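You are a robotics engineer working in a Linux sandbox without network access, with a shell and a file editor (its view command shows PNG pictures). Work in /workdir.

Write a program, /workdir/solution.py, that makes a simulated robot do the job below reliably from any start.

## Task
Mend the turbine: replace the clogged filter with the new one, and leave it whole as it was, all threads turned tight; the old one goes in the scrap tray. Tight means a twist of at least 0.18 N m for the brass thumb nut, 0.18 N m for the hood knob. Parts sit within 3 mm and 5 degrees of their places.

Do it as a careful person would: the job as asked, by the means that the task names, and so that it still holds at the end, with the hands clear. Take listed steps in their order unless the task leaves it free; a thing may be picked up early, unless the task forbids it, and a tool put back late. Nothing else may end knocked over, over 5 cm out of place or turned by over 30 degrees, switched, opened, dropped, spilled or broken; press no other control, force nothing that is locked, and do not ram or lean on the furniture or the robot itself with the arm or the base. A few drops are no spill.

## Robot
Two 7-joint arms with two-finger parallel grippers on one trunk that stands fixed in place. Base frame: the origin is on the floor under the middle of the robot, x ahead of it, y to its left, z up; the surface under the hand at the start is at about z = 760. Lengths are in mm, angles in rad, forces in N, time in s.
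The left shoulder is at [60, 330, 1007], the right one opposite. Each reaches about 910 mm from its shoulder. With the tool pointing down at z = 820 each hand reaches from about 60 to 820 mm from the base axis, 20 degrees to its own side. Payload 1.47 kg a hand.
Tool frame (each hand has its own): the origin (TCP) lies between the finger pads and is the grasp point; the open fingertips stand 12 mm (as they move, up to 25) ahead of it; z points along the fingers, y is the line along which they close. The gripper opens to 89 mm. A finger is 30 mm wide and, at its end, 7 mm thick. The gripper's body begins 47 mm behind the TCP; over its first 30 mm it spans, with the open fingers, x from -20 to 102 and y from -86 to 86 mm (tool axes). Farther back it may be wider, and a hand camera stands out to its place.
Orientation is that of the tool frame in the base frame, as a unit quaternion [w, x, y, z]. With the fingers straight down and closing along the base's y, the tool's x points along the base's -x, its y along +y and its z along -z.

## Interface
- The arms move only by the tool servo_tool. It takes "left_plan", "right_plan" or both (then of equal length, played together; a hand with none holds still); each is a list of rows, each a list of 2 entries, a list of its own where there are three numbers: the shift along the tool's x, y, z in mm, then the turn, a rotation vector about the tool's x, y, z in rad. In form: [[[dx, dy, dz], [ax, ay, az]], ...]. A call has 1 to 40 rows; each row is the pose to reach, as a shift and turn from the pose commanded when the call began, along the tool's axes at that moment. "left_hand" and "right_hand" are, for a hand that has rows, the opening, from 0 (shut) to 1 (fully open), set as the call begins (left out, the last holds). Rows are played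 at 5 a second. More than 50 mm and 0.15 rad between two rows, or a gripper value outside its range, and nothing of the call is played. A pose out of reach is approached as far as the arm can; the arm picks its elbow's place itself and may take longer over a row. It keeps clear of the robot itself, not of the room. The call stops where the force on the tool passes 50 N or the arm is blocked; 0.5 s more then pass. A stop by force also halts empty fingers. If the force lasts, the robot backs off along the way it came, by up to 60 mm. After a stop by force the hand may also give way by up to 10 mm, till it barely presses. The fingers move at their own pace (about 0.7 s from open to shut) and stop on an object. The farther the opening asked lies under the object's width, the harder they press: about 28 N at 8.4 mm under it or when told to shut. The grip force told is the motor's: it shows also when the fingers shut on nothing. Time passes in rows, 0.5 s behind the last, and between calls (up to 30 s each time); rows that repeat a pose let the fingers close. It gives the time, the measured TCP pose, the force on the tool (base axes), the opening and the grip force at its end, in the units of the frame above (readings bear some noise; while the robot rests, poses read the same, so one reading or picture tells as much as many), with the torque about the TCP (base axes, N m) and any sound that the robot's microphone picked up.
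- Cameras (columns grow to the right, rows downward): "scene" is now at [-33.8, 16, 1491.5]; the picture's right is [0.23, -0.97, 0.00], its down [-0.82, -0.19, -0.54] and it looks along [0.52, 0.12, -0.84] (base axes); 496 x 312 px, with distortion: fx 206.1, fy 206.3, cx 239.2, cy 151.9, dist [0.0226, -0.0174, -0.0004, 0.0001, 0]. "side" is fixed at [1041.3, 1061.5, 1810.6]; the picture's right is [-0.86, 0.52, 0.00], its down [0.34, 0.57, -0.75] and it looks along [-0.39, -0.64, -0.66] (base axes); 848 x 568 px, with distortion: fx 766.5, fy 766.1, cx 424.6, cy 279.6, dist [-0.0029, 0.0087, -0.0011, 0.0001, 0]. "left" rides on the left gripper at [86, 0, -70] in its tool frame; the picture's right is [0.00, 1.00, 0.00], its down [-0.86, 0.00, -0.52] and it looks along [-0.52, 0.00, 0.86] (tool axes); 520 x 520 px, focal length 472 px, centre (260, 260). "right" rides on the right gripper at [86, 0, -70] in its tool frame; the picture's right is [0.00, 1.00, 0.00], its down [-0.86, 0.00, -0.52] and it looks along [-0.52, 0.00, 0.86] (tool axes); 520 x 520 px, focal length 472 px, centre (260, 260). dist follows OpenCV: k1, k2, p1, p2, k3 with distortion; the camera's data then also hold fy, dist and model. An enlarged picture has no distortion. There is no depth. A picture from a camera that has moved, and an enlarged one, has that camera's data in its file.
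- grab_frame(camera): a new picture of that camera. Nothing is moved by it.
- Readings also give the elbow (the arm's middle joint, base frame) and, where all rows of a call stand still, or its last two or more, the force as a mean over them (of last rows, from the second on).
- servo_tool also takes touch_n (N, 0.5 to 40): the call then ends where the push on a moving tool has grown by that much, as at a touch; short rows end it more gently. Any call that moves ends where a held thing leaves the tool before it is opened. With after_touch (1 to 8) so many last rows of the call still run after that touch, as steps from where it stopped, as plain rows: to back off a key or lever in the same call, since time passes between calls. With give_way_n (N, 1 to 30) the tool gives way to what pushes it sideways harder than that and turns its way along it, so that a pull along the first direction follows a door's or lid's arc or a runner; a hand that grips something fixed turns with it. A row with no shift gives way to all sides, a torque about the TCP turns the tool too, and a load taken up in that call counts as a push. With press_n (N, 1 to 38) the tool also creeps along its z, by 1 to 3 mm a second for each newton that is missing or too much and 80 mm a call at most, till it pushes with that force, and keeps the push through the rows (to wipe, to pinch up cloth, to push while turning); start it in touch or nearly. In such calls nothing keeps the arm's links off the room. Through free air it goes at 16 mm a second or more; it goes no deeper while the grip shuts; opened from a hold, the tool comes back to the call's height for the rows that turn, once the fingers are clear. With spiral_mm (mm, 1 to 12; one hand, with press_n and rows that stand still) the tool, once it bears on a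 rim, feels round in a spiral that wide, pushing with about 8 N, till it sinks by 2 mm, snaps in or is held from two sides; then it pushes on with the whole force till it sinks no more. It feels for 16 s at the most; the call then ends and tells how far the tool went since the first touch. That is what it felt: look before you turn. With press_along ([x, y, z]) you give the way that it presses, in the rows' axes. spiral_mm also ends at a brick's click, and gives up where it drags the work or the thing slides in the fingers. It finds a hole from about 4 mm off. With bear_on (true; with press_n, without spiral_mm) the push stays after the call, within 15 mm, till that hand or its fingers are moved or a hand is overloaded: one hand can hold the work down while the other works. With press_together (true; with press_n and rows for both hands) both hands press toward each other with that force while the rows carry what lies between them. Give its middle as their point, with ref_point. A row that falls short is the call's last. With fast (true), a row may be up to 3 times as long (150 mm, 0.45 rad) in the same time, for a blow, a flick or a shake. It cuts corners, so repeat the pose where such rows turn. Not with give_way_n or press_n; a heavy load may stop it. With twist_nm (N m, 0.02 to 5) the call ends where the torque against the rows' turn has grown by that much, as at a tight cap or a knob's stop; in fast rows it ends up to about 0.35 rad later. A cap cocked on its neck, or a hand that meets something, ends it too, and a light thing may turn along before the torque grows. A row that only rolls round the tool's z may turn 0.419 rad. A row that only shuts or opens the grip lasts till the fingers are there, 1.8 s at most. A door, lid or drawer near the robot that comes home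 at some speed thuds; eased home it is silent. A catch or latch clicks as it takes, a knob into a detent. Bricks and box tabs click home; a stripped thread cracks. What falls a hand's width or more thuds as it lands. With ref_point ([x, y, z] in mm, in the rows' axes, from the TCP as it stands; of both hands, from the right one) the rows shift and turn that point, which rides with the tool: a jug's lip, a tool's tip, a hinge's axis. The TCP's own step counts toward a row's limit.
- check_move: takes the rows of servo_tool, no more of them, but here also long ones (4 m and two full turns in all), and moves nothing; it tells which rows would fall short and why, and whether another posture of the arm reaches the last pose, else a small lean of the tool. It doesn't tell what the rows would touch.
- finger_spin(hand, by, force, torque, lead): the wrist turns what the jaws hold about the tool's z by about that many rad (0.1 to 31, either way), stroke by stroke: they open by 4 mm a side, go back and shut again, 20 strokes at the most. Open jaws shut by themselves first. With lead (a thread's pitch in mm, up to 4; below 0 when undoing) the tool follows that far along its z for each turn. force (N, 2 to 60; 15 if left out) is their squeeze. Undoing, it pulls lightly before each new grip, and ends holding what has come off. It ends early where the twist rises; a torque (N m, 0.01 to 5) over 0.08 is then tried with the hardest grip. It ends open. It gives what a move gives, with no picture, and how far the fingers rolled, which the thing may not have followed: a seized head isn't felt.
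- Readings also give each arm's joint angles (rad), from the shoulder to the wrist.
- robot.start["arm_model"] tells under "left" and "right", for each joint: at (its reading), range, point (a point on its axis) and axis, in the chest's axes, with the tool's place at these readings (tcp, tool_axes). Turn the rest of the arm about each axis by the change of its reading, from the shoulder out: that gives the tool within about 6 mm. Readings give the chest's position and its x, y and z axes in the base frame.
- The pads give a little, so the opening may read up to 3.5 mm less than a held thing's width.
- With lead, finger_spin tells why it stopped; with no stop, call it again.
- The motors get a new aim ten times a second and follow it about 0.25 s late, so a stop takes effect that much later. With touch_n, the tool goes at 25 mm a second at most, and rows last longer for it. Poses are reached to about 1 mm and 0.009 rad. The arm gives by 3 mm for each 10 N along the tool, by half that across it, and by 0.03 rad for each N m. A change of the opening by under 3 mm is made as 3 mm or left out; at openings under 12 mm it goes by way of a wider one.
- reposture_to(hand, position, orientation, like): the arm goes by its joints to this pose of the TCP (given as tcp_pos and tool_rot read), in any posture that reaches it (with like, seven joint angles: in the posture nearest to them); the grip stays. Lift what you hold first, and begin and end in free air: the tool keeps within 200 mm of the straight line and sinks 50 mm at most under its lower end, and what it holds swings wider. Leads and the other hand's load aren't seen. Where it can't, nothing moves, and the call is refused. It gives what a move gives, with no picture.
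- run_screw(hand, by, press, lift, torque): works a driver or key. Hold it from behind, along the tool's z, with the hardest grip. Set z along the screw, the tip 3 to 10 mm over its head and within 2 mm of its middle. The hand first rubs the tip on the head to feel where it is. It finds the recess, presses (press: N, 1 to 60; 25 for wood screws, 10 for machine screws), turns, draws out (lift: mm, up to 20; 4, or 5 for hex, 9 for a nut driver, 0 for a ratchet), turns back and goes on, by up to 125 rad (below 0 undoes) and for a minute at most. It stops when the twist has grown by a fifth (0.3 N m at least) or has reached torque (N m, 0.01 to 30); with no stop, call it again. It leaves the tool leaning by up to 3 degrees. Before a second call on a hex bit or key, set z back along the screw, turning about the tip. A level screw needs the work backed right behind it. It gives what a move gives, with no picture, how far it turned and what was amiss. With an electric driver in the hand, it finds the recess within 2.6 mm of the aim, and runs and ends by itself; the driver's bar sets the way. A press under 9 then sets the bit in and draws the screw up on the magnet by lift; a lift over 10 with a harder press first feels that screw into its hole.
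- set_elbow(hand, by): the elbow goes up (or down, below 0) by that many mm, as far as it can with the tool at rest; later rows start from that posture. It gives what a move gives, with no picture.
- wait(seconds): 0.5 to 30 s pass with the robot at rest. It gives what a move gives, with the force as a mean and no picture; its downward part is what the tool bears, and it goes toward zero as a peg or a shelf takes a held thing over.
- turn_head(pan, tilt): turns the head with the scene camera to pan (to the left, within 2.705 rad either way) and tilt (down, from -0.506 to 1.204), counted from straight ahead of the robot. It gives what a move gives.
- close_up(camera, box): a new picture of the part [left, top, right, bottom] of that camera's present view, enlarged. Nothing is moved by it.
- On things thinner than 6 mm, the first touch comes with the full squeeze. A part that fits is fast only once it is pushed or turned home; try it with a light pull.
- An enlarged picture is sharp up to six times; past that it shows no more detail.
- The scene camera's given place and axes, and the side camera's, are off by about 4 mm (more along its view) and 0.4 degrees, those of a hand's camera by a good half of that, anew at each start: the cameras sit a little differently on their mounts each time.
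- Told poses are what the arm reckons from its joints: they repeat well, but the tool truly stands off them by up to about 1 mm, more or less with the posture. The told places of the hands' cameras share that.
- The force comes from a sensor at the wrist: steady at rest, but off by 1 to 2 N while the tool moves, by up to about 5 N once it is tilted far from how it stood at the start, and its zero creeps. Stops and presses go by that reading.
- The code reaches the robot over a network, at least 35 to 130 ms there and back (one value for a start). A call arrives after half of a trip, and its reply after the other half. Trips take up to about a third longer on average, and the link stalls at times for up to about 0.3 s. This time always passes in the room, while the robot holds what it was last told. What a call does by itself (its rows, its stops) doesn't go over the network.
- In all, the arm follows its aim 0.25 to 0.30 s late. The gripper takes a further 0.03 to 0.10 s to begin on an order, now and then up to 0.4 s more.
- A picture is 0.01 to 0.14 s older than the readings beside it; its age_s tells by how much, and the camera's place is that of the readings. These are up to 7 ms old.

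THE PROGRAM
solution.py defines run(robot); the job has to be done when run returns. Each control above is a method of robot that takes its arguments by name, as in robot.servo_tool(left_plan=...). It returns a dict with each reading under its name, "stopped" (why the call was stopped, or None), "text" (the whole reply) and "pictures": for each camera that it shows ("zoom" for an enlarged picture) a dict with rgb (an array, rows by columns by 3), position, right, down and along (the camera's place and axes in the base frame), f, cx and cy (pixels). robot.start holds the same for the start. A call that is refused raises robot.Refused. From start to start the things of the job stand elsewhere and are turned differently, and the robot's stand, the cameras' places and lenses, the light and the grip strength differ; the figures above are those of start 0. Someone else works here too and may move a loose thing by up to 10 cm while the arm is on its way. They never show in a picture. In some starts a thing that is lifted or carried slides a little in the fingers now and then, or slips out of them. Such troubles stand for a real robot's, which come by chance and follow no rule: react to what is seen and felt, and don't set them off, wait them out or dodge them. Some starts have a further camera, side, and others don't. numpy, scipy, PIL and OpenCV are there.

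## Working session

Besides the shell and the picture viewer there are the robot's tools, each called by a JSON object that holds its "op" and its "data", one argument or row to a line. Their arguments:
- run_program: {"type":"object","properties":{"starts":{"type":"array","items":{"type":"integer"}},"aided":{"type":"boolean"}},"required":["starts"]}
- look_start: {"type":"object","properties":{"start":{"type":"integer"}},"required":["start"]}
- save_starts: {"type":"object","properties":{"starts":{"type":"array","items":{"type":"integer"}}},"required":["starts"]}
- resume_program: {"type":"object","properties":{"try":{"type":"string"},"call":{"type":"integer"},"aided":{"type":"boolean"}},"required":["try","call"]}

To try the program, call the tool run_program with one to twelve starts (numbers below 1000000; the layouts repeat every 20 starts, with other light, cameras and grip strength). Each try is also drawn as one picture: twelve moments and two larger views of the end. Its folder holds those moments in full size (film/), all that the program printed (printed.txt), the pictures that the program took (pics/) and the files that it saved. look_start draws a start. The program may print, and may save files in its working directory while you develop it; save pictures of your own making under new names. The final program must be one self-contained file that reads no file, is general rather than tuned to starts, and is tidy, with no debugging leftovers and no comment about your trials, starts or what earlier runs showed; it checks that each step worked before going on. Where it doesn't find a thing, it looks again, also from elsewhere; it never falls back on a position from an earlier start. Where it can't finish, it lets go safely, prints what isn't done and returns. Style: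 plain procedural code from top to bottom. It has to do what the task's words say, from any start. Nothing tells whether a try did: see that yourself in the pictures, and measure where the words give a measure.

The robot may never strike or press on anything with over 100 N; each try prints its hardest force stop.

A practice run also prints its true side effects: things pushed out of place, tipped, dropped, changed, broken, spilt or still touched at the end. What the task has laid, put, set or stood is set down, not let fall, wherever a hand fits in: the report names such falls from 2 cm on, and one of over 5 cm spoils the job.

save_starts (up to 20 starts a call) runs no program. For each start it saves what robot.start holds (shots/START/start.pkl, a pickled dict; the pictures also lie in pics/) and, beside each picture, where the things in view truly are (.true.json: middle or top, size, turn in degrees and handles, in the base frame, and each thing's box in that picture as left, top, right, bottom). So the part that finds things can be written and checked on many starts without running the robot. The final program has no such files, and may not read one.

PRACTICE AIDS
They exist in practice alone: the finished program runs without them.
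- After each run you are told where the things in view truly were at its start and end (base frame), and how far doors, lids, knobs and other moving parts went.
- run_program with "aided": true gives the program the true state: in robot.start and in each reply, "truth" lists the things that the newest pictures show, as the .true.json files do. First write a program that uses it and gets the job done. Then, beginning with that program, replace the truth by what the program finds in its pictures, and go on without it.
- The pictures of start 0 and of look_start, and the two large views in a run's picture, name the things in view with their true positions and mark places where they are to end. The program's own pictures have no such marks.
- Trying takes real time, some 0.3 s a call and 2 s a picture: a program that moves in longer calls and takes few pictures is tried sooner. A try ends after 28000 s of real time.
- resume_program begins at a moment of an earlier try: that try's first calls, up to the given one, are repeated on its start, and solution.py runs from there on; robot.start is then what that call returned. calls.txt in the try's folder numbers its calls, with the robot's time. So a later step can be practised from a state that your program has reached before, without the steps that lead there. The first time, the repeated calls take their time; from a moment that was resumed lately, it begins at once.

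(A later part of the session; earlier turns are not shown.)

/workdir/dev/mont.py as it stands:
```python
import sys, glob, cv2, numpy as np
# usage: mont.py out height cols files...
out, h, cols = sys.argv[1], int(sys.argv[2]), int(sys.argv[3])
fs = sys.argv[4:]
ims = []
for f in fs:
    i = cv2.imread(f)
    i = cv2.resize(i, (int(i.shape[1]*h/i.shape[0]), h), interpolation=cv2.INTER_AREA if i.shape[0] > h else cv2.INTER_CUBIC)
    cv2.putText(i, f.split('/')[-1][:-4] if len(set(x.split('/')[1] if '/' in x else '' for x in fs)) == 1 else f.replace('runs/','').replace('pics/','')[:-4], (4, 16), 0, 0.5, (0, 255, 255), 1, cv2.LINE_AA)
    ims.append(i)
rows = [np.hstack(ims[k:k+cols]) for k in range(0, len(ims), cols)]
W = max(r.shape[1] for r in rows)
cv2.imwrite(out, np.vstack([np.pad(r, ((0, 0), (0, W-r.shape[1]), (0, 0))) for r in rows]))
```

```bash
cd /workdir; cat runs/007*/printed.txt; tail -12 runs/008*/printed.txt
```

```text
 n 4 t 1.4 cmd [ 425.    0. 1080.] err [-0.6  0.6  0.8] [-2.  0. -2.] None real 0.7
same n 1 t 2.2 cmd [ 425.    0. 1080.] err [-0.3 -0.4 -0.3] [ 0.  0. -2.] [0.0, -0.19, -0.2] real 0.2
same n 1 t 3.0 cmd [ 425.    0. 1080.] err [-0.4 -0.3 -0.3] [ 0.  0. -2.] [-0.03, -0.21, -0.1] real 0.3
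same n 1 t 3.8 cmd [ 425.    0. 1080.] err [-0.4 -0.3 -0.3] [ 0.  0. -2.] [-0.07, -0.2, -0.12] real 0.4
same n 4 t 5.2 cmd [ 425.    0. 1080.] err [-0.4 -0.3 -0.3] [ 0.  0. -2.] [-0.06, -0.21, -0.12] real 0.5
x.3 n 1 t 6.0 cmd [ 425.3    0.  1080. ] err [ 0.3 -0.  -0.2] [ 0.  0. -2.] None real 0.6
x.3 n 1 t 6.8 cmd [ 425.6    0.  1080. ] err [ 0.  -0.  -0.1] [ 0.  0. -2.] None real 0.3
x.3 n 1 t 7.6 cmd [ 425.9    0.  1080. ] err [-0.3 -0.  -0.1] [ 0.  0. -2.] None real 0.3
x.3 n 1 t 8.4 cmd [ 426.2    0.  1080. ] err [-0.6 -0.  -0.1] [ 0.  0. -2.] None real 0.3
z1 n 1 t 9.2 cmd [ 426.2    0.  1079. ] err [-0.2  0.1 -0.1] [ 0.  0. -2.] None real 0.3
z1 n 1 t 10.0 cmd [ 426.2    0.  1078. ] err [-0.3  0.1  0.1] [ 0.  0. -2.] None real 0.3
z1 n 1 t 10.8 cmd [ 426.2    0.  1077. ] err [-0.6  0.  -0.2] [ 0.  0. -2.] None real 0.3
z1 n 1 t 11.6 cmd [ 426.2    0.  1076. ] err [-0.5  0.  -0.1] [ 0.  0. -2.] None real 0.5
z5 n 1 t 12.3 cmd [ 426.2    0.  1071. ] err [-0.2  0.3 -0.3] [ 0.  0. -2.] None real 0.3
z5 n 1 t 13.1 cmd [ 426.2    0.  1066. ] err [-0.5  0.1  0. ] [ 0.  0. -2.] None real 0.3
z5 n 1 t 13.9 cmd [ 426.2    0.  1061. ] err [-0.3  0.3 -0.3] [ 0.  0. -2.] None real 0.3
z5 n 1 t 14.7 cmd [ 426.2    0.  1056. ] err [-0.1 -0.3  0.3] [ 0. -2. -4.] None real 0.3
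back hold n 5 t 16.3 cmd [ 425.    0. 1080.] err [-0.1 -0.4 -0.4] [ 0.  0. -2.] [-0.2, -0.23, -0.01] real 0.5
down n 1 t 17.3 cmd [ 425.    0. 1050.] err [ 0.1 -0.2 -0.6] [ 0.  0. -2.] None real 0.6
back hold n 5 t 18.9 cmd [ 425.    0. 1080.] err [ 0.1 -0.5  0.1] [ 0.  0. -2.] [-0.29, -0.23, 0.0] real 0.6
down n 1 t 19.7 cmd [ 425.    0. 1050.] err [ 0.2 -0.3  0.3] [ 0. -2. -2.] None real 0.4
back hold n 5 t 21.2 cmd [ 425.    0. 1080.] err [ 0.1 -0.5  0.2] [ 0.  0. -2.] [-0.2, -0.16, 0.24] real 0.7
down n 1 t 22.0 cmd [ 425.    0. 1050.] err [ 0.5 -0.2  0.4] [ 0. -2. -2.] None real 0.4
slow back n 10 t 24.6 cmd [ 425.    0. 1080.] err [-0.1 -0.4 -0.1] [ 0. -2. -2.] None real 1.2
slow down n 10 t 27.2 cmd [ 425.    0. 1050.] err [0. 0. 0.] [ 0.  0. -2.] None real 0.9
slow back n 10 t 29.8 cmd [ 425.    0. 1080.] err [-0.2 -0.5 -0.2] [ 0.  0. -2.] None real 1.2
slow down n 10 t 32.4 cmd [ 425.    0. 1050.] err [ 0.  -0.2  0.1] [ 0.  0. -2.] None real 0.9
slow back n 10 t 35.0 cmd [ 425.    0. 1080.] err [0.  0.1 0. ] [ 0. -2. -2.] None real 1.2
slow down n 10 t 37.6 cmd [ 425.    0. 1050.] err [-0.1  0.1 -0.1] [ 0.  0. -2.] None real 0.8
corr n 1 t 38.5 cmd [ 4.2510e+02 -1.0000e-01  1.0801e+03] err [-0.2 -0.2  0. ] [ 0. -2. -4.] None real 0.7
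    off [-0.1 -0.3  0.1] [ 0.002 -0.    -1.   ]
corr n 1 t 39.3 cmd [4.252e+02 2.000e-01 1.080e+03] err [-0.3 -0.5  0.3] [-0. -2. -6.] None real 0.3
    off [-0.1 -0.3  0.3] [ 0.  0. -1.]
corr n 1 t 40.1 cmd [4.2530e+02 5.0000e-01 1.0797e+03] err [-0.3 -0.7 -0.3] [ 0. -2.  2.] None real 0.3
    off [ 0.  -0.2 -0.6] [ 0.  0. -1.]
corr n 1 t 40.9 cmd [4.2530e+02 7.0000e-01 1.0803e+03] err [0.2 0.3 0. ] [-0. -2. -0.] None real 0.3
    off [0.5 1.  0.3] [ 0.  0. -1.]
corr n 1 t 41.7 cmd [ 4.248e+02 -3.000e-01  1.080e+03] err [0.1 0.3 0.4] [-0. -4. -2.] None real 0.3
    off [-0.1 -0.   0.4] [ 0.002 -0.    -1.   ]
corr n 1 t 42.5 cmd [ 4.2490e+02 -3.0000e-01  1.0796e+03] err [ 0.1  0.2 -0.3] [-0. -4. -4.] None real 0.3
    off [ 0.  -0.1 -0.7] [ 0.  0. -1.]
pic 0.6654694080352783
zoom 0.36443281173706055
wait 2.8217549324035645
 n 5 t 1.6 cmd [ 425.    0. 1080.] err [ 0.4 -0.   0. ] [-2.  2.  0.] None real 0.7
same n 1 t 2.4 cmd [ 425.    0. 1080.] err [ 0.2 -0.  -0.4] [0. 2. 0.] [-0.16, -0.02, -0.24] real 0.3
same n 1 t 3.2 cmd [ 425.    0. 1080.] err [ 0.1 -0.  -0.4] [0. 2. 0.] [-0.15, -0.03, -0.27] real 0.3
same n 1 t 4.0 cmd [ 425.    0. 1080.] err [ 0.2 -0.  -0.4] [0. 2. 0.] [-0.12, -0.03, -0.27] real 0.3
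same n 4 t 5.3 cmd [ 425.    0. 1080.] err [ 0.1 -0.  -0.4] [0. 2. 0.] [-0.09, -0.05, -0.29] real 0.6
x.3 n 1 t 6.1 cmd [ 425.3    0.  1080. ] err [-0.1 -0.  -0.4] [0. 2. 0.] None real 0.5
x.3 n 1 t 6.9 cmd [ 425.6    0.  1080. ] err [-0.5 -0.  -0.4] [0. 2. 0.] None real 0.3
x.3 n 1 t 7.7 cmd [ 425.9    0.  1080. ] err [ 0.1 -0.3 -0.7] [0. 2. 0.] None real 0.3
x.3 n 1 t 8.5 cmd [ 426.2    0.  1080. ] err [-0.3 -0.2 -0.5] [0. 2. 0.] None real 0.3
z1 n 1 t 9.2 cmd [ 426.2    0.  1079. ] err [-0.1 -0.3 -0.4] [0. 2. 0.] None real 0.3
z1 n 1 t 10.0 cmd [ 426.2    0.  1078. ] err [-0.1 -0.1 -0.5] [0. 2. 0.] None real 0.3
z1 n 1 t 10.9 cmd [ 426.2    0.  1077. ] err [-0.1 -0.3 -0.5] [0. 2. 0.] None real 0.4
z1 n 1 t 11.7 cmd [ 426.2    0.  1076. ] err [-0.3 -0.4 -0.7] [0. 2. 0.] None real 0.5
z5 n 1 t 12.5 cmd [ 426.2    0.  1071. ] err [ 0.   0.1 -0.3] [0. 2. 0.] None real 0.3
z5 n 1 t 13.3 cmd [ 426.2    0.  1066. ] err [-0.1 -0.  -0.1] [0. 2. 0.] None real 0.3
z5 n 1 t 14.0 cmd [ 426.2    0.  1061. ] err [-0.1  0.  -0.6] [0. 2. 0.] None real 0.3
z5 n 1 t 14.8 cmd [ 426.2    0.  1056. ] err [0.  0.3 0.3] [0. 2. 0.] None real 0.3
back hold n 5 t 16.4 cmd [ 425.    0. 1080.] err [-0.1  0.2 -0.6] [0. 2. 0.] [-0.1, 0.0, 0.03] real 0.5
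down n 1 t 17.2 cmd [ 425.    0. 1050.] err [ 0.4 -0.4  0.5] [ 0.  2. -2.] None real 0.5
back hold n 5 t 18.8 cmd [ 425.    0. 1080.] err [ 0.2 -0.2 -0.1] [0. 2. 0.] [-0.02, -0.01, 0.07] real 0.6
down n 1 t 19.5 cmd [ 425.    0. 1050.] err [0.3 0.2 0.7] [0. 0. 0.] None real 0.3
back hold n 5 t 21.1 cmd [ 425.    0. 1080.] err [-0.4  0.2 -0.5] [0. 2. 0.] [-0.03, -0.03, 0.17] real 0.6
down n 1 t 21.9 cmd [ 425.    0. 1050.] err [-0.2 -0.   0.4] [ 0.  0. -2.] None real 0.3
slow back n 10 t 24.5 cmd [ 425.    0. 1080.] err [ 0.2 -0.3 -0.4] [0. 2. 0.] None real 1.4
slow down n 10 t 27.0 cmd [ 425.    0. 1050.] err [ 0.4 -0.2 -0.1] [0. 2. 0.] None real 0.9
slow back n 10 t 29.6 cmd [ 425.    0. 1080.] err [-0.3 -0.1 -0.5] [0. 2. 0.] None real 1.3
slow down n 10 t 32.2 cmd [ 425.    0. 1050.] err [ 0.1  0.1 -0.6] [0. 2. 0.] None real 0.8
slow back n 10 t 34.8 cmd [ 425.    0. 1080.] err [-0.4 -0.3 -0.6] [0. 2. 0.] None real 1.0
slow down n 10 t 37.4 cmd [ 425.    0. 1050.] err [ 0.2  0.1 -0.5] [0. 2. 0.] None real 0.8
corr n 1 t 38.1 cmd [ 4.2480e+02 -1.0000e-01  1.0805e+03] err [ 0.2  0.3 -0.8] [0. 4. 0.] None real 0.6
    off [ 0.   0.2 -0.3] [-0.002  0.    -1.   ]
corr n 1 t 38.9 cmd [ 4.2480e+02 -3.0000e-01  1.0808e+03] err [ 0.3  0.3 -0.1] [ 0. -4.  0.] None real 0.4
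    off [ 0.1 -0.   0.7] [ 0.008  0.    -1.   ]
corr n 1 t 39.7 cmd [ 4.2470e+02 -3.0000e-01  1.0801e+03] err [0.4 0.3 0.4] [ 0. -4.  0.] None real 0.3
    off [ 0.1 -0.   0.5] [ 0.  0. -1.]
corr n 1 t 40.5 cmd [ 4.2460e+02 -3.0000e-01  1.0796e+03] err [ 0.6  0.3 -0.2] [ 0. -4.  0.] None real 0.3
    off [ 0.2  0.  -0.6] [ 0.  0. -1.]
corr n 1 t 41.2 cmd [ 4.2440e+02 -3.0000e-01  1.0802e+03] err [-0.3  0.4  0.4] [ 0. -4.  0.] None real 0.3
    off [-0.9  0.1  0.6] [ 0.  0. -1.]
corr n 1 t 42.0 cmd [ 4.2530e+02 -4.0000e-01  1.0796e+03] err [-0.2  0.5 -0.1] [ 0. -4.  0.] None real 0.3
    off [ 0.1  0.1 -0.5] [ 0.  0. -1.]
pic 0.5079858303070068
zoom 0.5893800258636475
wait 2.8008551597595215tail: cannot open 'runs/008*/printed.txt' for reading: No such file or directory
```

```bash
cd /workdir; cat > dev/base.py <<'EOF'
import numpy as np, cv2
from scipy.spatial.transform import Rotation as Rot

S = {}
LOG = open('log.txt', 'w')
def log(*a): print(*a, file=LOG, flush=True)
def begin(robot):
    S['robot'] = robot; S['r'] = robot.wait(seconds=0.5); sync()
def pose(hand='right'):
    r = S['r']; q = r[hand+'_tool_rot']
    return np.array(r[hand+'_tcp_pos'], float), Rot.from_quat([q[1], q[2], q[3], q[0]]).as_matrix()
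def down(yaw=0.0):
    return Rot.from_euler('z', yaw).as_matrix() @ np.diag([-1., 1., -1.])
def sync():
    S['p'], S['R'] = pose()
    y = np.arctan2(-S['R'][0, 1], S['R'][1, 1])
    ref = S.get('yaw', -(S['r']['right_joint angles'][6] + 2.4))
    S['yaw'] = y + 2*np.pi*np.round((ref - y)/(2*np.pi))
def brief(tag):
    r = S['r']; h = 'right'
    log(tag, 't', r['clock'], r[h+'_tcp_pos'], 'yaw %.2f' % S['yaw'], 'F', r.get(h+'_mean force', r[h+'_ft_force']), 'T', r[h+'_wrist_torque'], 'w', r[h+'_width'], r[h+'_gripper_force'], (r['stopped'] or '')[:200], {k: v for k, v in r.items() if not k.startswith(('left', 'right', 'chest', 'head', 'text', 'pictures', 'truth', 'clock', 'stopped', 'arm_model'))} or '')
def go(p=None, yaw=None, grip=None, step=45., per=0.4, pre=0, hold=0, z=None, **kw):
    p0, R0, y0 = S['p'], S['R'], S['yaw']
    p = p0.copy() if p is None else np.array(p, float); yaw = y0 if yaw is None else yaw
    if z is not None: p[2] = z
    if np.linalg.norm(p-p0) > 3: per = min(per, 0.14)
    n = int(max(1, np.ceil(np.linalg.norm(p-p0)/step), np.ceil(abs(yaw-y0)/per)))
    rows = [[[0,0,0],[0,0,0]]]*pre
    for k in range(1, n+1):
        rows.append([(R0.T @ (p-p0)*k/n).tolist(), Rot.from_matrix(R0.T @ down(y0+(yaw-y0)*k/n)).as_rotvec().tolist()])
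    rows += [rows[-1]]*hold
    if grip is not None: kw['right_hand'] = grip/89.
    S['r'] = r = S['robot'].servo_tool(right_plan=rows, **kw)
    S['p'], S['R'], S['yaw'] = p, down(yaw), yaw
    if r['stopped'] or 'press_n' in kw or 'give_way_n' in kw:
        S['yaw'] = (y0+yaw)/2; sync()
    brief('go %s %.2f %s' % (np.round(p, 1), yaw, {k: v for k, v in kw.items() if k != 'right_hand'} or ''))
    return r
def zoom(P, size=80, cam='side'):
    robot = S['robot']
    if cam in ('right', 'left'):
        p, R = pose(cam)
        c = dict(position=p + R @ [86, 0, -70], right=R @ [0, 1, 0], down=R @ [-.857, 0, -.515], along=R @ [-.515, 0, .857], f=472, cx=260, cy=260)
    else:
        if cam not in S: S[cam] = robot.grab_frame(camera=cam)['pictures'][cam]
        c = S[cam]
    d = np.array(P, float) - c['position']; z = d @ c['along']
    u = c['cx'] + c['f']*(d @ c['right'])/z; v = c['cy'] + c['f']*(d @ c['down'])/z
    h = size/2*c['f']/z
    W, H = (520, 520) if cam in ('right', 'left') else c['rgb'].shape[1::-1]
    return robot.close_up(camera=cam, box=[int(max(0,u-h)), int(max(0,v-h)), int(min(W,u+h)), int(min(H,v+h))])
def tr(r, *names):
    for t in r.get('truth', []):
        if any(t['name'].endswith(n) for n in names): log('   T', t['name'], t.get('centre', t.get('top')), t['yaw'], t.get('tilt'), t.get('foot_top_z'))
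def pic(*names):
    tr(S['robot'].grab_frame(camera='right'), *names)
EOF
cat > dev/e1.py <<'EOF'
def run(robot):
    begin(robot)
    k = np.array([425., 70., 0])
    go(k + [0, 0, 1000], 0, grip=38)
    go(yaw=-5.2)
    z = 925.
    go(z=z)
    for i in range(20):
        go(grip=0)
        if i == 0: go(yaw=-4.8, per=0.05)
        z += 0.6
        go(z=z, yaw=-2.2)
        r = go(z=z+2, hold=2)
        if r['right_ft_force'][2] > -2: break
        go(z=z, yaw=-5.2, grip=38, pre=2)
        if i % 3 == 2: pic('nut', 'turbine')
    tr(zoom(k + [0,0,910], 80), 'nut', 'turbine')
    go(z=985, step=10)
    tr(zoom(k + [0,0,910], 80), 'nut', 'turbine')
    pic('nut')
    go(yaw=-0.3)
    go([340, -160, 985]); go(z=795); go(z=775, step=2, touch_n=2); go(grip=45); go(z=860); pic('nut'); go(z=1000)
    go(k + [0, 0, 1000], 0); pic('plate'); zoom(k + [0,0,910], 80, 'right')
    go(z=913.5); go(grip=0); pic('plate'); go(z=985, step=10); pic('plate')
    tr(zoom(k + [0,0,910], 120), 'plate', 'turbine')
    go([340, -240, 985], -0.3); go(z=800); go(z=775, step=2, touch_n=2); go(grip=45); go(z=860); pic('plate'); go(z=1000)
    go(k + [0, 0, 1000], 0, grip=75); pic('clogged filter'); zoom(k + [0,0,900], 80, 'right')
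    go(z=910); go(grip=0); pic('clogged filter'); go(z=1020, step=10); pic('clogged filter')
    go([440, -120, 1020]); tr(zoom(k + [0,0,885], 130), 'turbine'); tr(zoom(k + [0,0,885], 130, 'scene'), 'turbine')
    go(z=845); go(z=825, step=2, touch_n=2); go(grip=72); go(z=1000); pic('clogged filter')
    go(k + [0, 0, 1000], 0, grip=75); pic(); zoom(k + [0,0,860], 100, 'right')
EOF
cat dev/base.py dev/e1.py > solution.py
```

```text
(no output)
```

{"op": "resume_program", "data": {
  "try": "runs/005_start0",
  "call": 41,
  "aided": true
}}

```text
start 0: the program crashed; ended at 257 s after 33 calls; force stops 1, the hardest at 50 N; side effects: st body was pushed out of place; st nut is still touched; picture: runs/008_start0/film.png
truly, at the start (base frame, mm): new filter middle [409.0, 217.0, 782.0], turned 162.0 degrees; filter hood middle [425.0, 70.0, 884.0], turned -90.0 degrees; hood knob middle [425.0, 70.0, 942.0], turned -90.0 degrees; scrap tray top [440.0, -120.0, 764.0], turned -90.0 degrees; rack pole middle [584.0, 268.0, 874.0], turned -152.0 degrees; spray turbine leaflet middle [419.0, 480.0, 893.0], turned -90.0 degrees; rack pole middle [598.0, 92.0, 874.0], turned 161.0 degrees; spray turbine middle [425.0, 77.0, 851.0], turned -90.0 degrees; scrap tray middle [440.0, -120.0, 772.0], turned -90.0 degrees
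truly, at the end (base frame, mm): new filter middle [409.0, 217.0, 782.0], turned 162.0 degrees; filter plate middle [336.0, -241.0, 891.0], turned -105.0 degrees; filter hood middle [433.0, -284.0, 809.0], turned -71.0 degrees; brass thumb nut middle [335.0, -241.0, 906.0], turned 91.0 degrees; hood knob middle [338.0, -99.0, 768.0], turned -91.0 degrees; clogged filter middle [336.0, -241.0, 861.0], turned -105.0 degrees; scrap tray top [440.0, -120.0, 764.0], turned -90.0 degrees; spray turbine middle [337.0, -234.0, 851.0], turned -105.0 degrees; scrap tray middle [440.0, -120.0, 772.0], turned -90.0 degrees; rack pole middle [654.0, -399.0, 874.0], turned -27.0 degrees; rack pole middle [598.0, 92.0, 874.0], turned 161.0 degrees; spray turbine leaflet middle [419.0, 480.0, 893.0], turned -90.0 degrees
Traceback (most recent call last):
  File "solution.py", line 82, in run
    go([340, -240, 985], -0.3); go(z=800); go(z=775, step=2, touch_n=2); go(grip=45); go(z=860); pic('plate'); go(z=1000)
                                           ~~^^^^^^^^^^^^^^^^^^^^^^^^^^
  File "solution.py", line 33, in go
    S['r'] = r = S['robot'].servo_tool(right_plan=rows, **kw)
                 ~~~~~~~~~~~~~~~~~~~~~^^^^^^^^^^^^^^^^^^^^^^^
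Refused: the rows must be a list of 1 to 40 entries
```

```bash
cd /workdir; d=$(ls -d runs/* | tail -1); ls $d; cut -c1-200 $d/log.txt | grep -v "w 3[78]" ; python3 dev/mont.py v1.png 400 4 $(ls $d/pics/*.png | grep -v "000_\|_side\|_scene" | tail -16)
```

```text
calls.txt
film
film.png
log.txt
pics
printed.txt
solution.py
go [425.  70. 925.] -5.20  t 226.9 [426.6, 69.4, 924.5] yaw -5.20 F [2.21, -0.79, 0.04] T [-0.06, -0.01, -0.03] w 27.6 28.0  
go [425.  70. 925.] -4.80  t 229.2 [426.4, 69.5, 924.6] yaw -4.80 F [1.4, -2.6, 0.6] T [0.01, 0.02, -0.08] w 27.6 27.8  
go [425.   70.  925.6] -2.20  t 231.2 [425.6, 68.7, 925.1] yaw -2.20 F [0.0, -6.6, 1.9] T [-0.03, 0.04, -0.02] w 27.6 28.0  
go [425.   70.  927.6] -2.20  t 232.4 [425.6, 68.7, 925.1] yaw -2.20 F [1.08, -4.98, -1.57] T [-0.02, 0.01, -0.03] w 27.6 28.0  
   T brass thumb nut [425.0, 70.0, 906.0] 82.0 0 [900.0, 913.0]
   T spray turbine [425.0, 77.0, 851.0] -90.0 0 [760.0, 942.0]
go [425.  70. 985.] -2.20  t 234.5 [424.4, 72.0, 987.4] yaw -2.20 F [-0.1, 0.2, 0.3] T [-0.02, 0.0, 0.0] w 0.0 21.4 stopped in row 6 (right hand): the held thing left the tool; the commanded pose is n
   T brass thumb nut [421.0, 71.0, 906.0] 92.0 0 [900.0, 913.0]
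   T spray turbine [421.0, 78.0, 851.0] -88.0 0 [760.0, 942.0]
   T brass thumb nut [421.0, 71.0, 906.0] 92.0 0 [900.0, 913.0]
go [424.4  72.  987.4] -0.30  t 236.3 [423.9, 72.4, 987.4] yaw -0.30 F [-0.1, -0.3, -0.1] T [0.04, -0.02, 0.01] w 0.0 21.0  
go [ 340. -160.  985.] -0.30  t 238.3 [339.5, -160.1, 984.9] yaw -0.30 F [0.0, 0.1, -0.1] T [-0.01, 0.01, 0.0] w 0.0 21.2  
go [ 340. -160.  795.] -0.30  t 239.8 [339.2, -160.0, 795.2] yaw -0.30 F [0.0, 0.0, 0.2] T [0.0, 0.02, -0.01] w 0.0 21.3  
go [ 340. -160.  775.] -0.30 {'touch_n': 2} t 241.9 [340.0, -159.6, 784.3] yaw -0.30 F [0.4, 0.0, 0.9] T [0.01, 0.05, 0.0] w 0.0 21.3 stopped in row 7 (right hand): the force on the tool changed by as
go [ 340.  -159.6  784.3] -0.30  t 243.2 [340.1, -159.7, 784.0] yaw -0.30 F [0.3, -0.3, 0.0] T [0.05, 0.04, 0.0] w 45.1 0.1  
go [ 340.  -159.6  860. ] -0.30  t 244.2 [339.6, -160.6, 859.8] yaw -0.30 F [-0.1, -0.5, -0.1] T [0.05, -0.01, 0.0] w 45.1 0.1  
   T brass thumb nut [421.0, 71.0, 906.0] 92.0 0 [900.0, 913.0]
go [ 340.  -159.6 1000. ] -0.30  t 245.7 [340.1, -160.8, 999.5] yaw -0.30 F [0.0, -0.3, -0.5] T [0.04, 0.01, -0.01] w 45.1 0.1  
go [ 425.   70. 1000.] 0.00  t 247.5 [425.3, 69.9, 1001.2] yaw 0.00 F [0.5, -0.2, 0.5] T [0.02, 0.05, -0.01] w 45.1 0.0  
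   T filter plate [421.0, 71.0, 891.0] -88.0 0 [884.0, 898.0]
go [425.   70.  913.5] 0.00  t 248.8 [424.5, 70.0, 914.2] yaw 0.00 F [0.2, -0.2, -0.1] T [0.05, 0.01, 0.0] w 45.1 0.1  
go [425.   70.  913.5] 0.00  t 249.8 [424.6, 69.9, 914.0] yaw 0.00 F [0.36, 0.63, 0.09] T [0.05, 0.02, -0.01] w 27.6 28.2  
   T filter plate [421.0, 71.0, 891.0] -88.0 0 [884.0, 898.0]
go [425.  70. 985.] 0.00  t 253.0 [424.4, 68.8, 985.1] yaw 0.00 F [0.1, -0.2, -27.0] T [0.04, -0.08, 0.0] w 28.1 28.0  
   T filter plate [421.0, 69.0, 955.0] -87.0 0 [947.0, 962.0]
   T filter plate [421.0, 69.0, 955.0] -87.0 0 [947.0, 962.0]
   T spray turbine [420.0, 76.0, 915.0] -87.0 0 [823.0, 1007.0]
go [ 340. -240.  985.] -0.30  t 255.4 [338.9, -240.8, 985.8] yaw -0.30 F [0.6, 0.7, -26.8] T [0.06, -0.03, -0.01] w 28.1 27.5  
go [ 340. -240.  800.] -0.30  t 256.8 [344.0, -243.7, 915.2] yaw -0.30 F [-0.3, -1.3, -21.0] T [0.07, -0.11, 0.03] w 26.4 28.0 stopped in row 5 (right hand): the force on the tool passed its limit at 
```

View /workdir/v1.png

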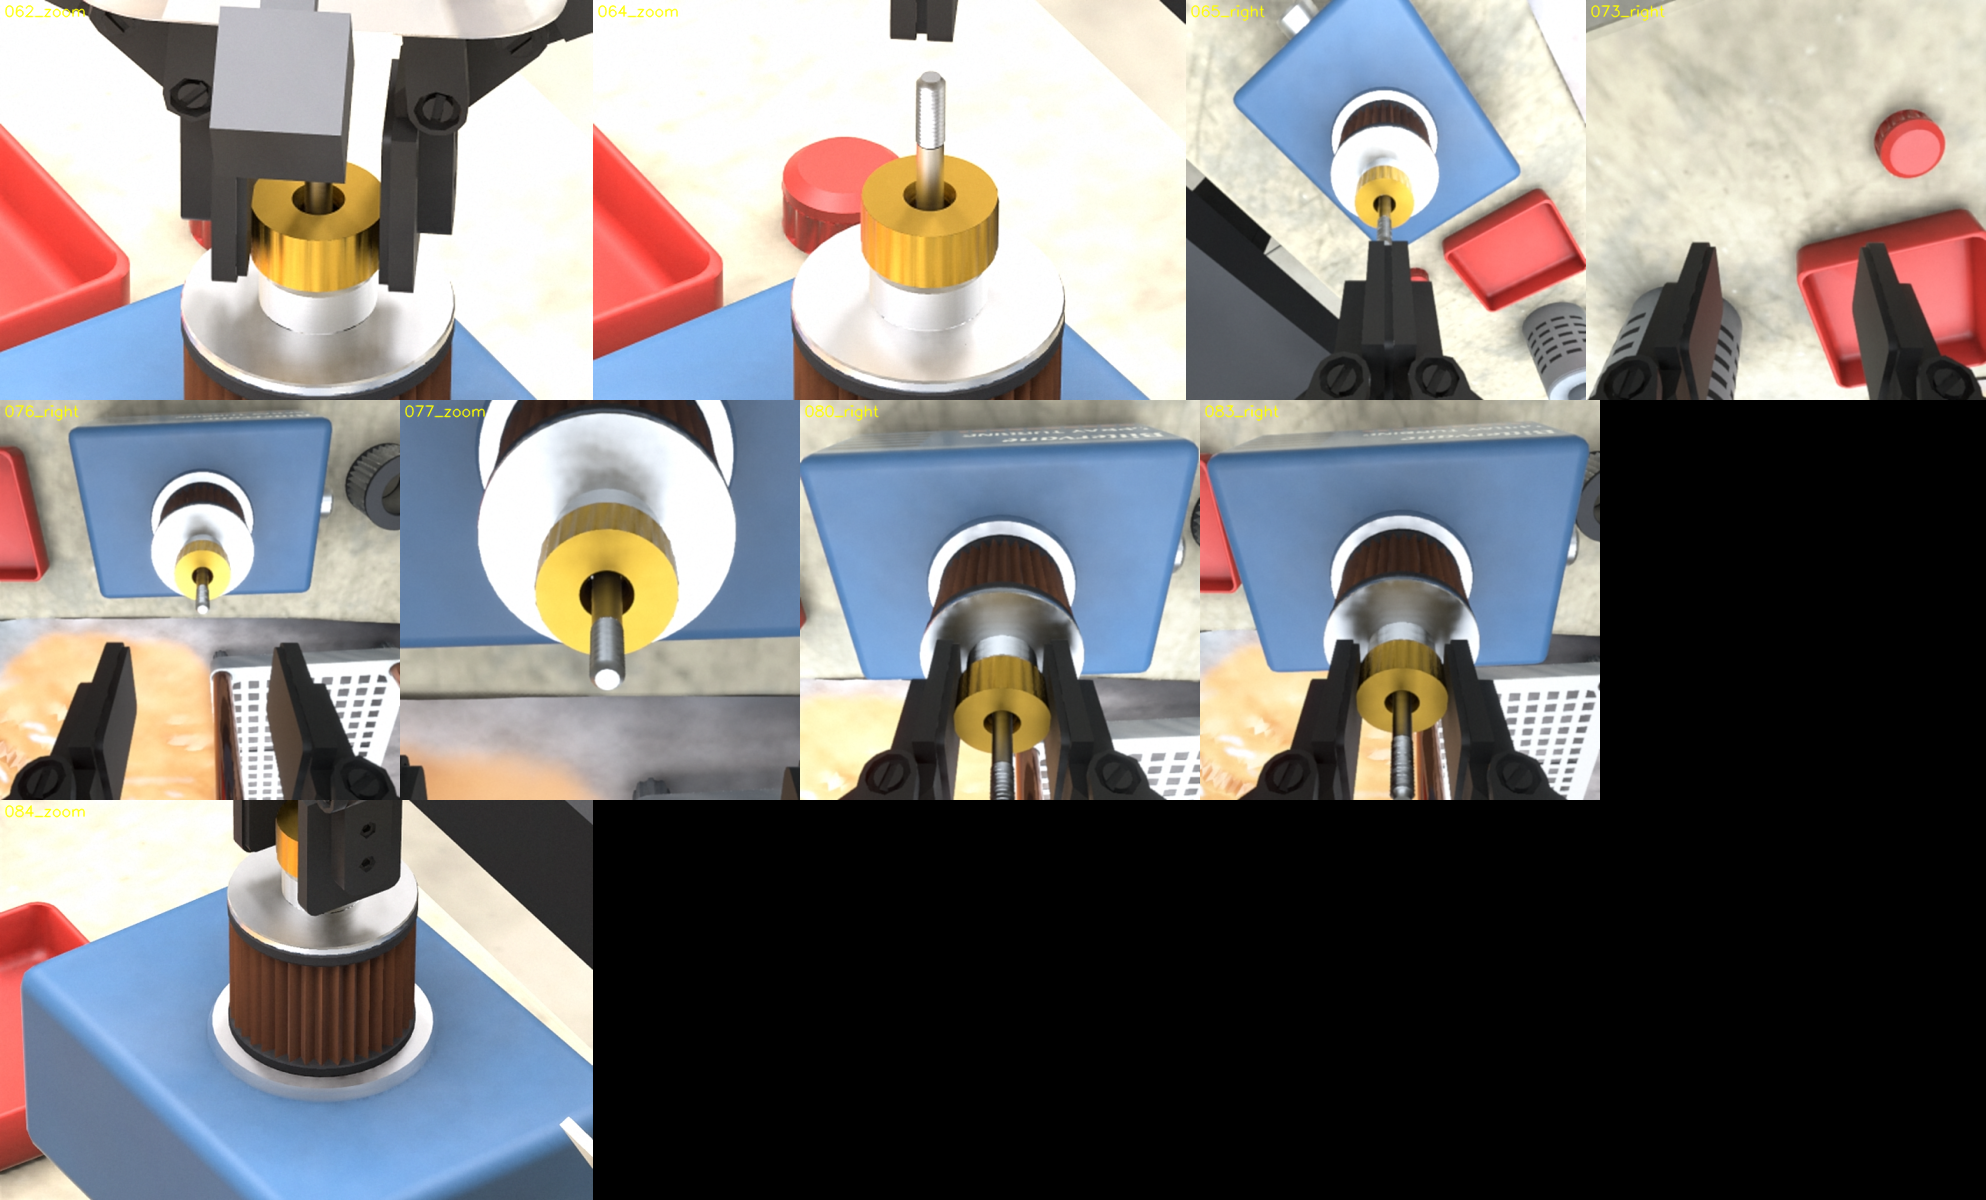

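```bash
cd /workdir; python3 - <<'EOF'
s=open('dev/e1.py').read()
s=s.replace("""        r = go(z=z+2, hold=2)
        if r['right_ft_force'][2] > -2: break
""","""        z0 = pose()[0][2]
        r = go(z=z+3.5, hold=2)
        if pose()[0][2] - z0 > 2.5 and r['right_ft_force'][2] > -2: break
""").replace("k = np.array([425., 70., 0])","k = np.array([426., 68.7, 0])").replace("go(z=985, step=10)","assert not go(z=985, step=10, touch_n=8)['stopped']").replace("go(z=1020, step=10)","assert not go(z=1020, step=10, touch_n=8)['stopped']")
open('dev/e1.py','w').write(s)
EOF
cat dev/base.py dev/e1.py > solution.py
```

```text
(no output)
```

{"op": "resume_program", "data": {
  "try": "runs/005_start0",
  "call": 41,
  "aided": true
}}

```text
start 0: the program crashed; ended at 399 s after 96 calls; force stops 0; side effects: st body is still touched; picture: runs/009_start0/film.png
truly, at the start (base frame, mm): new filter middle [409.0, 217.0, 782.0], turned 162.0 degrees; filter hood middle [425.0, 70.0, 884.0], turned -90.0 degrees; hood knob middle [425.0, 70.0, 942.0], turned -90.0 degrees; scrap tray top [440.0, -120.0, 764.0], turned -90.0 degrees; rack pole middle [584.0, 268.0, 874.0], turned -152.0 degrees; spray turbine leaflet middle [419.0, 480.0, 893.0], turned -90.0 degrees; rack pole middle [598.0, 92.0, 874.0], turned 161.0 degrees; spray turbine middle [425.0, 77.0, 851.0], turned -90.0 degrees; scrap tray middle [440.0, -120.0, 772.0], turned -90.0 degrees
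truly, at the end (base frame, mm): new filter middle [409.0, 217.0, 782.0], turned 162.0 degrees; filter plate middle [341.0, -240.0, 767.0], turned -107.0 degrees; filter hood middle [431.0, -259.0, 809.0], turned -90.0 degrees; brass thumb nut middle [340.0, -157.0, 766.0], turned 91.0 degrees; hood knob middle [338.0, -99.0, 768.0], turned -91.0 degrees; clogged filter middle [425.0, 69.0, 861.0], turned -89.0 degrees; scrap tray top [440.0, -120.0, 764.0], turned -90.0 degrees; spray turbine middle [425.0, 76.0, 851.0], turned -90.0 degrees; rack pole middle [598.0, 92.0, 874.0], turned 161.0 degrees; scrap tray middle [440.0, -120.0, 772.0], turned -90.0 degrees; rack pole middle [584.0, 268.0, 874.0], turned -152.0 degrees; spray turbine leaflet middle [419.0, 480.0, 893.0], turned -90.0 degrees; front left rack shelf middle [831.0, 198.0, 778.0], turned 4.0 degrees
Traceback (most recent call last):
  File "solution.py", line 85, in run
    go(z=910); go(grip=0); pic('clogged filter'); assert not go(z=1020, step=10, touch_n=8)['stopped']; pic('clogged filter')
                                                         ^^^^^^^^^^^^^^^^^^^^^^^^^^^^^^^^^^^^^^^^^^^^^
AssertionError
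```

```bash
cd /workdir; d=$(ls -d runs/* | tail -1); cut -c1-150 $d/log.txt | grep -v "w 3[78]\|T spray\|] -5.20" ; python3 dev/mont.py v1.png 360 4 $(ls $d/pics/*.png | grep -v "000_\|_side\|_scene" | tail -16)
```

```text
go [426.   68.7 925. ] -4.80  t 229.2 [426.3, 68.8, 924.9] yaw -4.80 F [0.0, -2.8, 0.4] T [0.02, -0.04, -0.08] w 27.6 27.8  
go [426.   68.7 925.6] -2.20  t 231.2 [426.3, 68.8, 925.4] yaw -2.20 F [0.6, -3.5, 0.4] T [0.0, 0.03, -0.03] w 27.6 27.8  
go [426.   68.7 929.1] -2.20  t 232.4 [426.4, 68.9, 925.4] yaw -2.20 F [2.33, -1.5, -4.51] T [0.04, -0.02, -0.02] w 27.6 27.7  
go [426.   68.7 926.2] -2.20  t 241.6 [425.6, 68.5, 926.1] yaw -2.20 F [0.2, -2.9, 0.4] T [0.04, 0.03, -0.03] w 28.1 28.1  
go [426.   68.7 929.7] -2.20  t 242.8 [425.6, 68.5, 926.1] yaw -2.20 F [1.82, -1.8, -5.94] T [0.07, -0.03, 0.02] w 28.1 27.5  
go [426.   68.7 926.8] -2.20  t 252.7 [425.6, 68.8, 926.0] yaw -2.20 F [1.0, -3.1, 0.4] T [0.0, 0.09, -0.03] w 27.6 28.2  
go [426.   68.7 930.3] -2.20  t 253.8 [425.6, 68.8, 926.0] yaw -2.20 F [3.43, -0.39, -6.02] T [0.09, 0.09, 0.02] w 27.6 28.0  
   T brass thumb nut [425.0, 70.0, 907.0] 66.0 0 [901.0, 914.0]
go [426.   68.7 927.4] -2.20  t 263.7 [425.9, 68.7, 926.8] yaw -2.20 F [0.8, -3.2, 0.6] T [0.0, -0.03, -0.02] w 26.8 28.1  
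go [426.   68.7 930.9] -2.20  t 264.9 [425.9, 68.7, 926.8] yaw -2.20 F [3.12, -0.69, -5.78] T [0.08, -0.08, 0.0] w 26.8 28.6  
go [426.   68.7 928. ] -2.20  t 274.4 [425.8, 68.7, 927.9] yaw -2.20 F [0.6, -2.9, 0.7] T [-0.05, -0.01, 0.03] w 27.1 27.6  
go [426.   68.7 931.5] -2.20  t 275.6 [425.8, 68.7, 927.9] yaw -2.20 F [2.36, -1.28, -4.99] T [-0.04, -0.07, 0.02] w 27.1 27.9  
go [426.   68.7 928.6] -2.20  t 285.2 [425.7, 68.3, 927.7] yaw -2.20 F [0.5, -2.9, 0.5] T [0.04, 0.05, -0.03] w 28.1 28.0  
go [426.   68.7 932.1] -2.20  t 286.4 [425.7, 68.3, 927.7] yaw -2.20 F [2.34, -0.82, -7.92] T [0.05, -0.02, 0.02] w 28.1 27.9  
   T brass thumb nut [425.0, 70.0, 909.0] -140.0 0 [903.0, 916.0]
go [426.   68.7 929.2] -2.20  t 296.3 [425.5, 68.3, 929.3] yaw -2.20 F [-2.2, -3.9, 3.6] T [0.03, 0.01, -0.03] w 28.1 27.7  
go [426.   68.7 932.7] -2.20  t 297.5 [425.5, 68.3, 929.3] yaw -2.20 F [1.7, -2.0, -3.68] T [0.07, -0.05, 0.02] w 28.1 27.9  
go [426.   68.7 929.8] -2.20  t 306.7 [425.5, 68.1, 929.6] yaw -2.20 F [-1.0, -4.5, 1.4] T [0.07, -0.01, -0.03] w 26.8 27.4  
go [426.   68.7 933.3] -2.20  t 307.9 [425.5, 68.1, 929.6] yaw -2.20 F [2.13, -2.76, -3.55] T [0.12, 0.01, 0.01] w 26.8 27.4  
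go [426.   68.7 930.4] -2.20  t 317.2 [425.6, 68.6, 929.5] yaw -2.20 F [0.5, -2.1, -0.2] T [-0.04, -0.05, 0.0] w 27.1 27.9  
go [426.   68.7 933.9] -2.20  t 318.4 [425.6, 68.6, 929.6] yaw -2.20 F [2.33, -0.91, -7.86] T [0.02, -0.07, -0.02] w 27.1 27.8  
   T brass thumb nut [425.0, 70.0, 911.0] 14.0 0 [904.0, 917.0]
go [426.   68.7 931. ] -2.20  t 328.1 [425.9, 68.7, 931.1] yaw -2.20 F [0.4, -3.8, 2.5] T [0.04, 0.14, -0.02] w 27.6 27.6  
go [426.   68.7 934.5] -2.20  t 329.3 [425.9, 68.8, 931.1] yaw -2.20 F [2.67, -0.95, -3.88] T [0.11, 0.1, 0.0] w 27.6 28.0  
go [426.   68.7 931.6] -2.20  t 338.5 [426.1, 69.0, 930.8] yaw -2.20 F [0.8, -2.8, 0.4] T [0.02, -0.02, -0.02] w 28.1 27.9  
go [426.   68.7 935.1] -2.20  t 339.7 [426.1, 69.1, 930.8] yaw -2.20 F [3.11, -0.52, -5.81] T [0.07, -0.09, 0.0] w 28.1 27.8  
go [426.   68.7 932.2] -2.20  t 348.9 [425.9, 68.6, 931.9] yaw -2.20 F [0.9, -3.1, 0.8] T [0.08, -0.03, -0.03] w 27.6 27.8  
go [426.   68.7 935.7] -2.20  t 350.1 [425.9, 68.7, 931.9] yaw -2.20 F [2.64, -0.9, -4.3] T [0.11, -0.1, -0.01] w 27.6 28.3  
   T brass thumb nut [425.0, 70.0, 913.0] 170.0 0 [906.0, 919.0]
go [426.   68.7 932.8] -2.20  t 359.4 [425.9, 69.5, 932.5] yaw -2.20 F [0.4, -2.8, 0.1] T [0.0, -0.01, 0.01] w 26.4 27.8  
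go [426.   68.7 936.3] -2.20  t 360.6 [425.2, 70.0, 936.3] yaw -2.20 F [-0.16, -0.32, -0.58] T [0.04, -0.04, -0.01] w 26.4 28.1  
   T brass thumb nut [425.0, 71.0, 917.0] -18.0 0 [910.0, 924.0]
go [426.   68.7 985. ] -2.20 {'touch_n': 8} t 363.4 [425.3, 69.3, 985.0] yaw -2.20 F [-0.1, -0.4, -1.0] T [0.07, -0.02, 0.0] w 26.4 27.9  
   T brass thumb nut [424.0, 70.0, 965.0] -18.0 0 [959.0, 972.0]
   T brass thumb nut [424.0, 70.0, 965.0] -18.0 0 [959.0, 972.0]
go [426.   68.7 985. ] -0.30  t 365.1 [425.3, 70.0, 985.3] yaw -0.30 F [-0.4, -0.3, -0.7] T [0.05, -0.06, 0.0] w 26.4 27.8  
go [ 340. -160.  985.] -0.30  t 367.7 [339.4, -158.6, 985.3] yaw -0.30 F [-0.3, -0.6, -0.7] T [0.09, -0.05, 0.0] w 26.4 27.3  
go [ 340. -160.  795.] -0.30  t 369.3 [338.7, -158.0, 794.9] yaw -0.30 F [0.0, -0.2, -0.9] T [0.03, 0.01, 0.0] w 26.4 27.4  
go [ 340. -160.  775.] -0.30 {'touch_n': 2} t 371.2 [340.3, -158.2, 786.0] yaw -0.31 F [0.2, -0.3, -0.8] T [0.05, 0.01, 0.0] w 26.4 28.1 stopped in ro
go [ 340.3 -158.2  786. ] -0.31  t 373.3 [339.2, -158.5, 784.9] yaw -0.31 F [-0.1, -0.4, -0.1] T [0.07, -0.03, 0.01] w 44.9 0.0  
go [ 340.3 -158.2  860. ] -0.31  t 374.5 [338.7, -158.5, 859.3] yaw -0.31 F [-0.4, -0.3, -0.4] T [0.05, -0.06, 0.0] w 44.9 0.0  
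   T brass thumb nut [340.0, -157.0, 766.0] 91.0 0 [760.0, 773.0]
go [ 340.3 -158.2 1000. ] -0.31  t 375.9 [338.5, -158.7, 998.9] yaw -0.31 F [-0.3, -0.4, -0.4] T [0.06, -0.05, 0.0] w 44.9 0.0  
go [ 426.    68.7 1000. ] 0.00  t 377.7 [424.0, 69.6, 999.4] yaw 0.00 F [0.0, -0.5, 0.2] T [0.07, -0.03, 0.0] w 45.1 0.0  
   T filter plate [425.0, 70.0, 891.0] -90.0 0 [884.0, 898.0]
go [426.   68.7 913.5] 0.00  t 379.1 [423.4, 68.9, 912.3] yaw 0.00 F [0.0, -0.3, -0.2] T [0.05, -0.01, 0.0] w 44.9 0.0  
go [426.   68.7 913.5] 0.00  t 380.2 [423.6, 68.8, 912.6] yaw 0.00 F [-0.25, -0.4, -0.04] T [0.05, -0.03, 0.0] w 24.0 27.5  
   T filter plate [425.0, 70.0, 891.0] -90.0 0 [884.0, 898.0]
go [426.   68.7 985. ] 0.00 {'touch_n': 8} t 383.8 [423.3, 69.1, 984.1] yaw 0.00 F [-0.1, -0.3, -0.4] T [0.04, -0.02, 0.0] w 24.0 28.7  
   T filter plate [424.0, 70.0, 963.0] -90.0 0 [956.0, 970.0]
   T filter plate [425.0, 70.0, 963.0] -90.0 0 [956.0, 970.0]
go [ 340. -240.  985.] -0.30  t 386.3 [338.3, -240.0, 984.2] yaw -0.30 F [-0.3, -0.2, -0.2] T [0.02, -0.05, 0.0] w 24.0 27.9  
go [ 340. -240.  800.] -0.30  t 388.1 [338.7, -240.3, 799.5] yaw -0.30 F [-0.3, -0.5, -0.4] T [0.07, -0.06, 0.01] w 24.0 27.6  
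go [ 340. -240.  775.] -0.30 {'touch_n': 2} t 390.1 [339.0, -240.6, 788.7] yaw -0.29 F [0.3, -0.1, 0.3] T [0.01, 0.03, 0.0] w 24.0 28.0 stopped in row
go [ 339.  -240.6  788.7] -0.29  t 390.9 [338.9, -240.6, 788.6] yaw -0.29 F [0.1, -0.4, -0.2] T [0.07, 0.01, 0.0] w 44.9 0.0  
go [ 339.  -240.6  860. ] -0.29  t 391.9 [339.1, -239.1, 860.0] yaw -0.29 F [0.0, 0.0, -0.3] T [0.0, -0.01, -0.01] w 44.9 0.2  
   T filter plate [341.0, -240.0, 767.0] -107.0 0 [760.0, 774.0]
go [ 339.  -240.6 1000. ] -0.29  t 393.4 [339.1, -239.1, 999.6] yaw -0.29 F [-0.1, -0.3, -0.3] T [0.04, -0.03, 0.0] w 44.9 0.0  
go [ 426.    68.7 1000. ] 0.00  t 395.6 [427.0, 70.4, 999.0] yaw 0.00 F [-0.4, -0.4, 0.1] T [0.07, -0.08, 0.0] w 74.8 0.1  
   T clogged filter [425.0, 70.0, 861.0] -90.0 0 [839.0, 884.0]
go [426.   68.7 910. ] 0.00  t 396.7 [427.4, 69.3, 909.0] yaw 0.00 F [0.0, -0.3, 0.3] T [0.07, -0.02, 0.01] w 74.8 0.0  
go [426.   68.7 910. ] 0.00  t 398.1 [427.1, 69.0, 908.9] yaw 0.00 F [0.0, -0.15, 0.39] T [0.07, -0.01, 0.01] w 7.6 27.8  
   T clogged filter [425.0, 70.0, 861.0] -89.0 0 [839.0, 884.0]
go [ 426.    68.7 1020. ] 0.00 {'touch_n': 8} t 399.3 [426.6, 68.5, 908.9] yaw 0.00 F [-1.9, -2.3, 1.0] T [0.03, 0.02, -0.01] w 7.6 27.7 stopped in ro
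```

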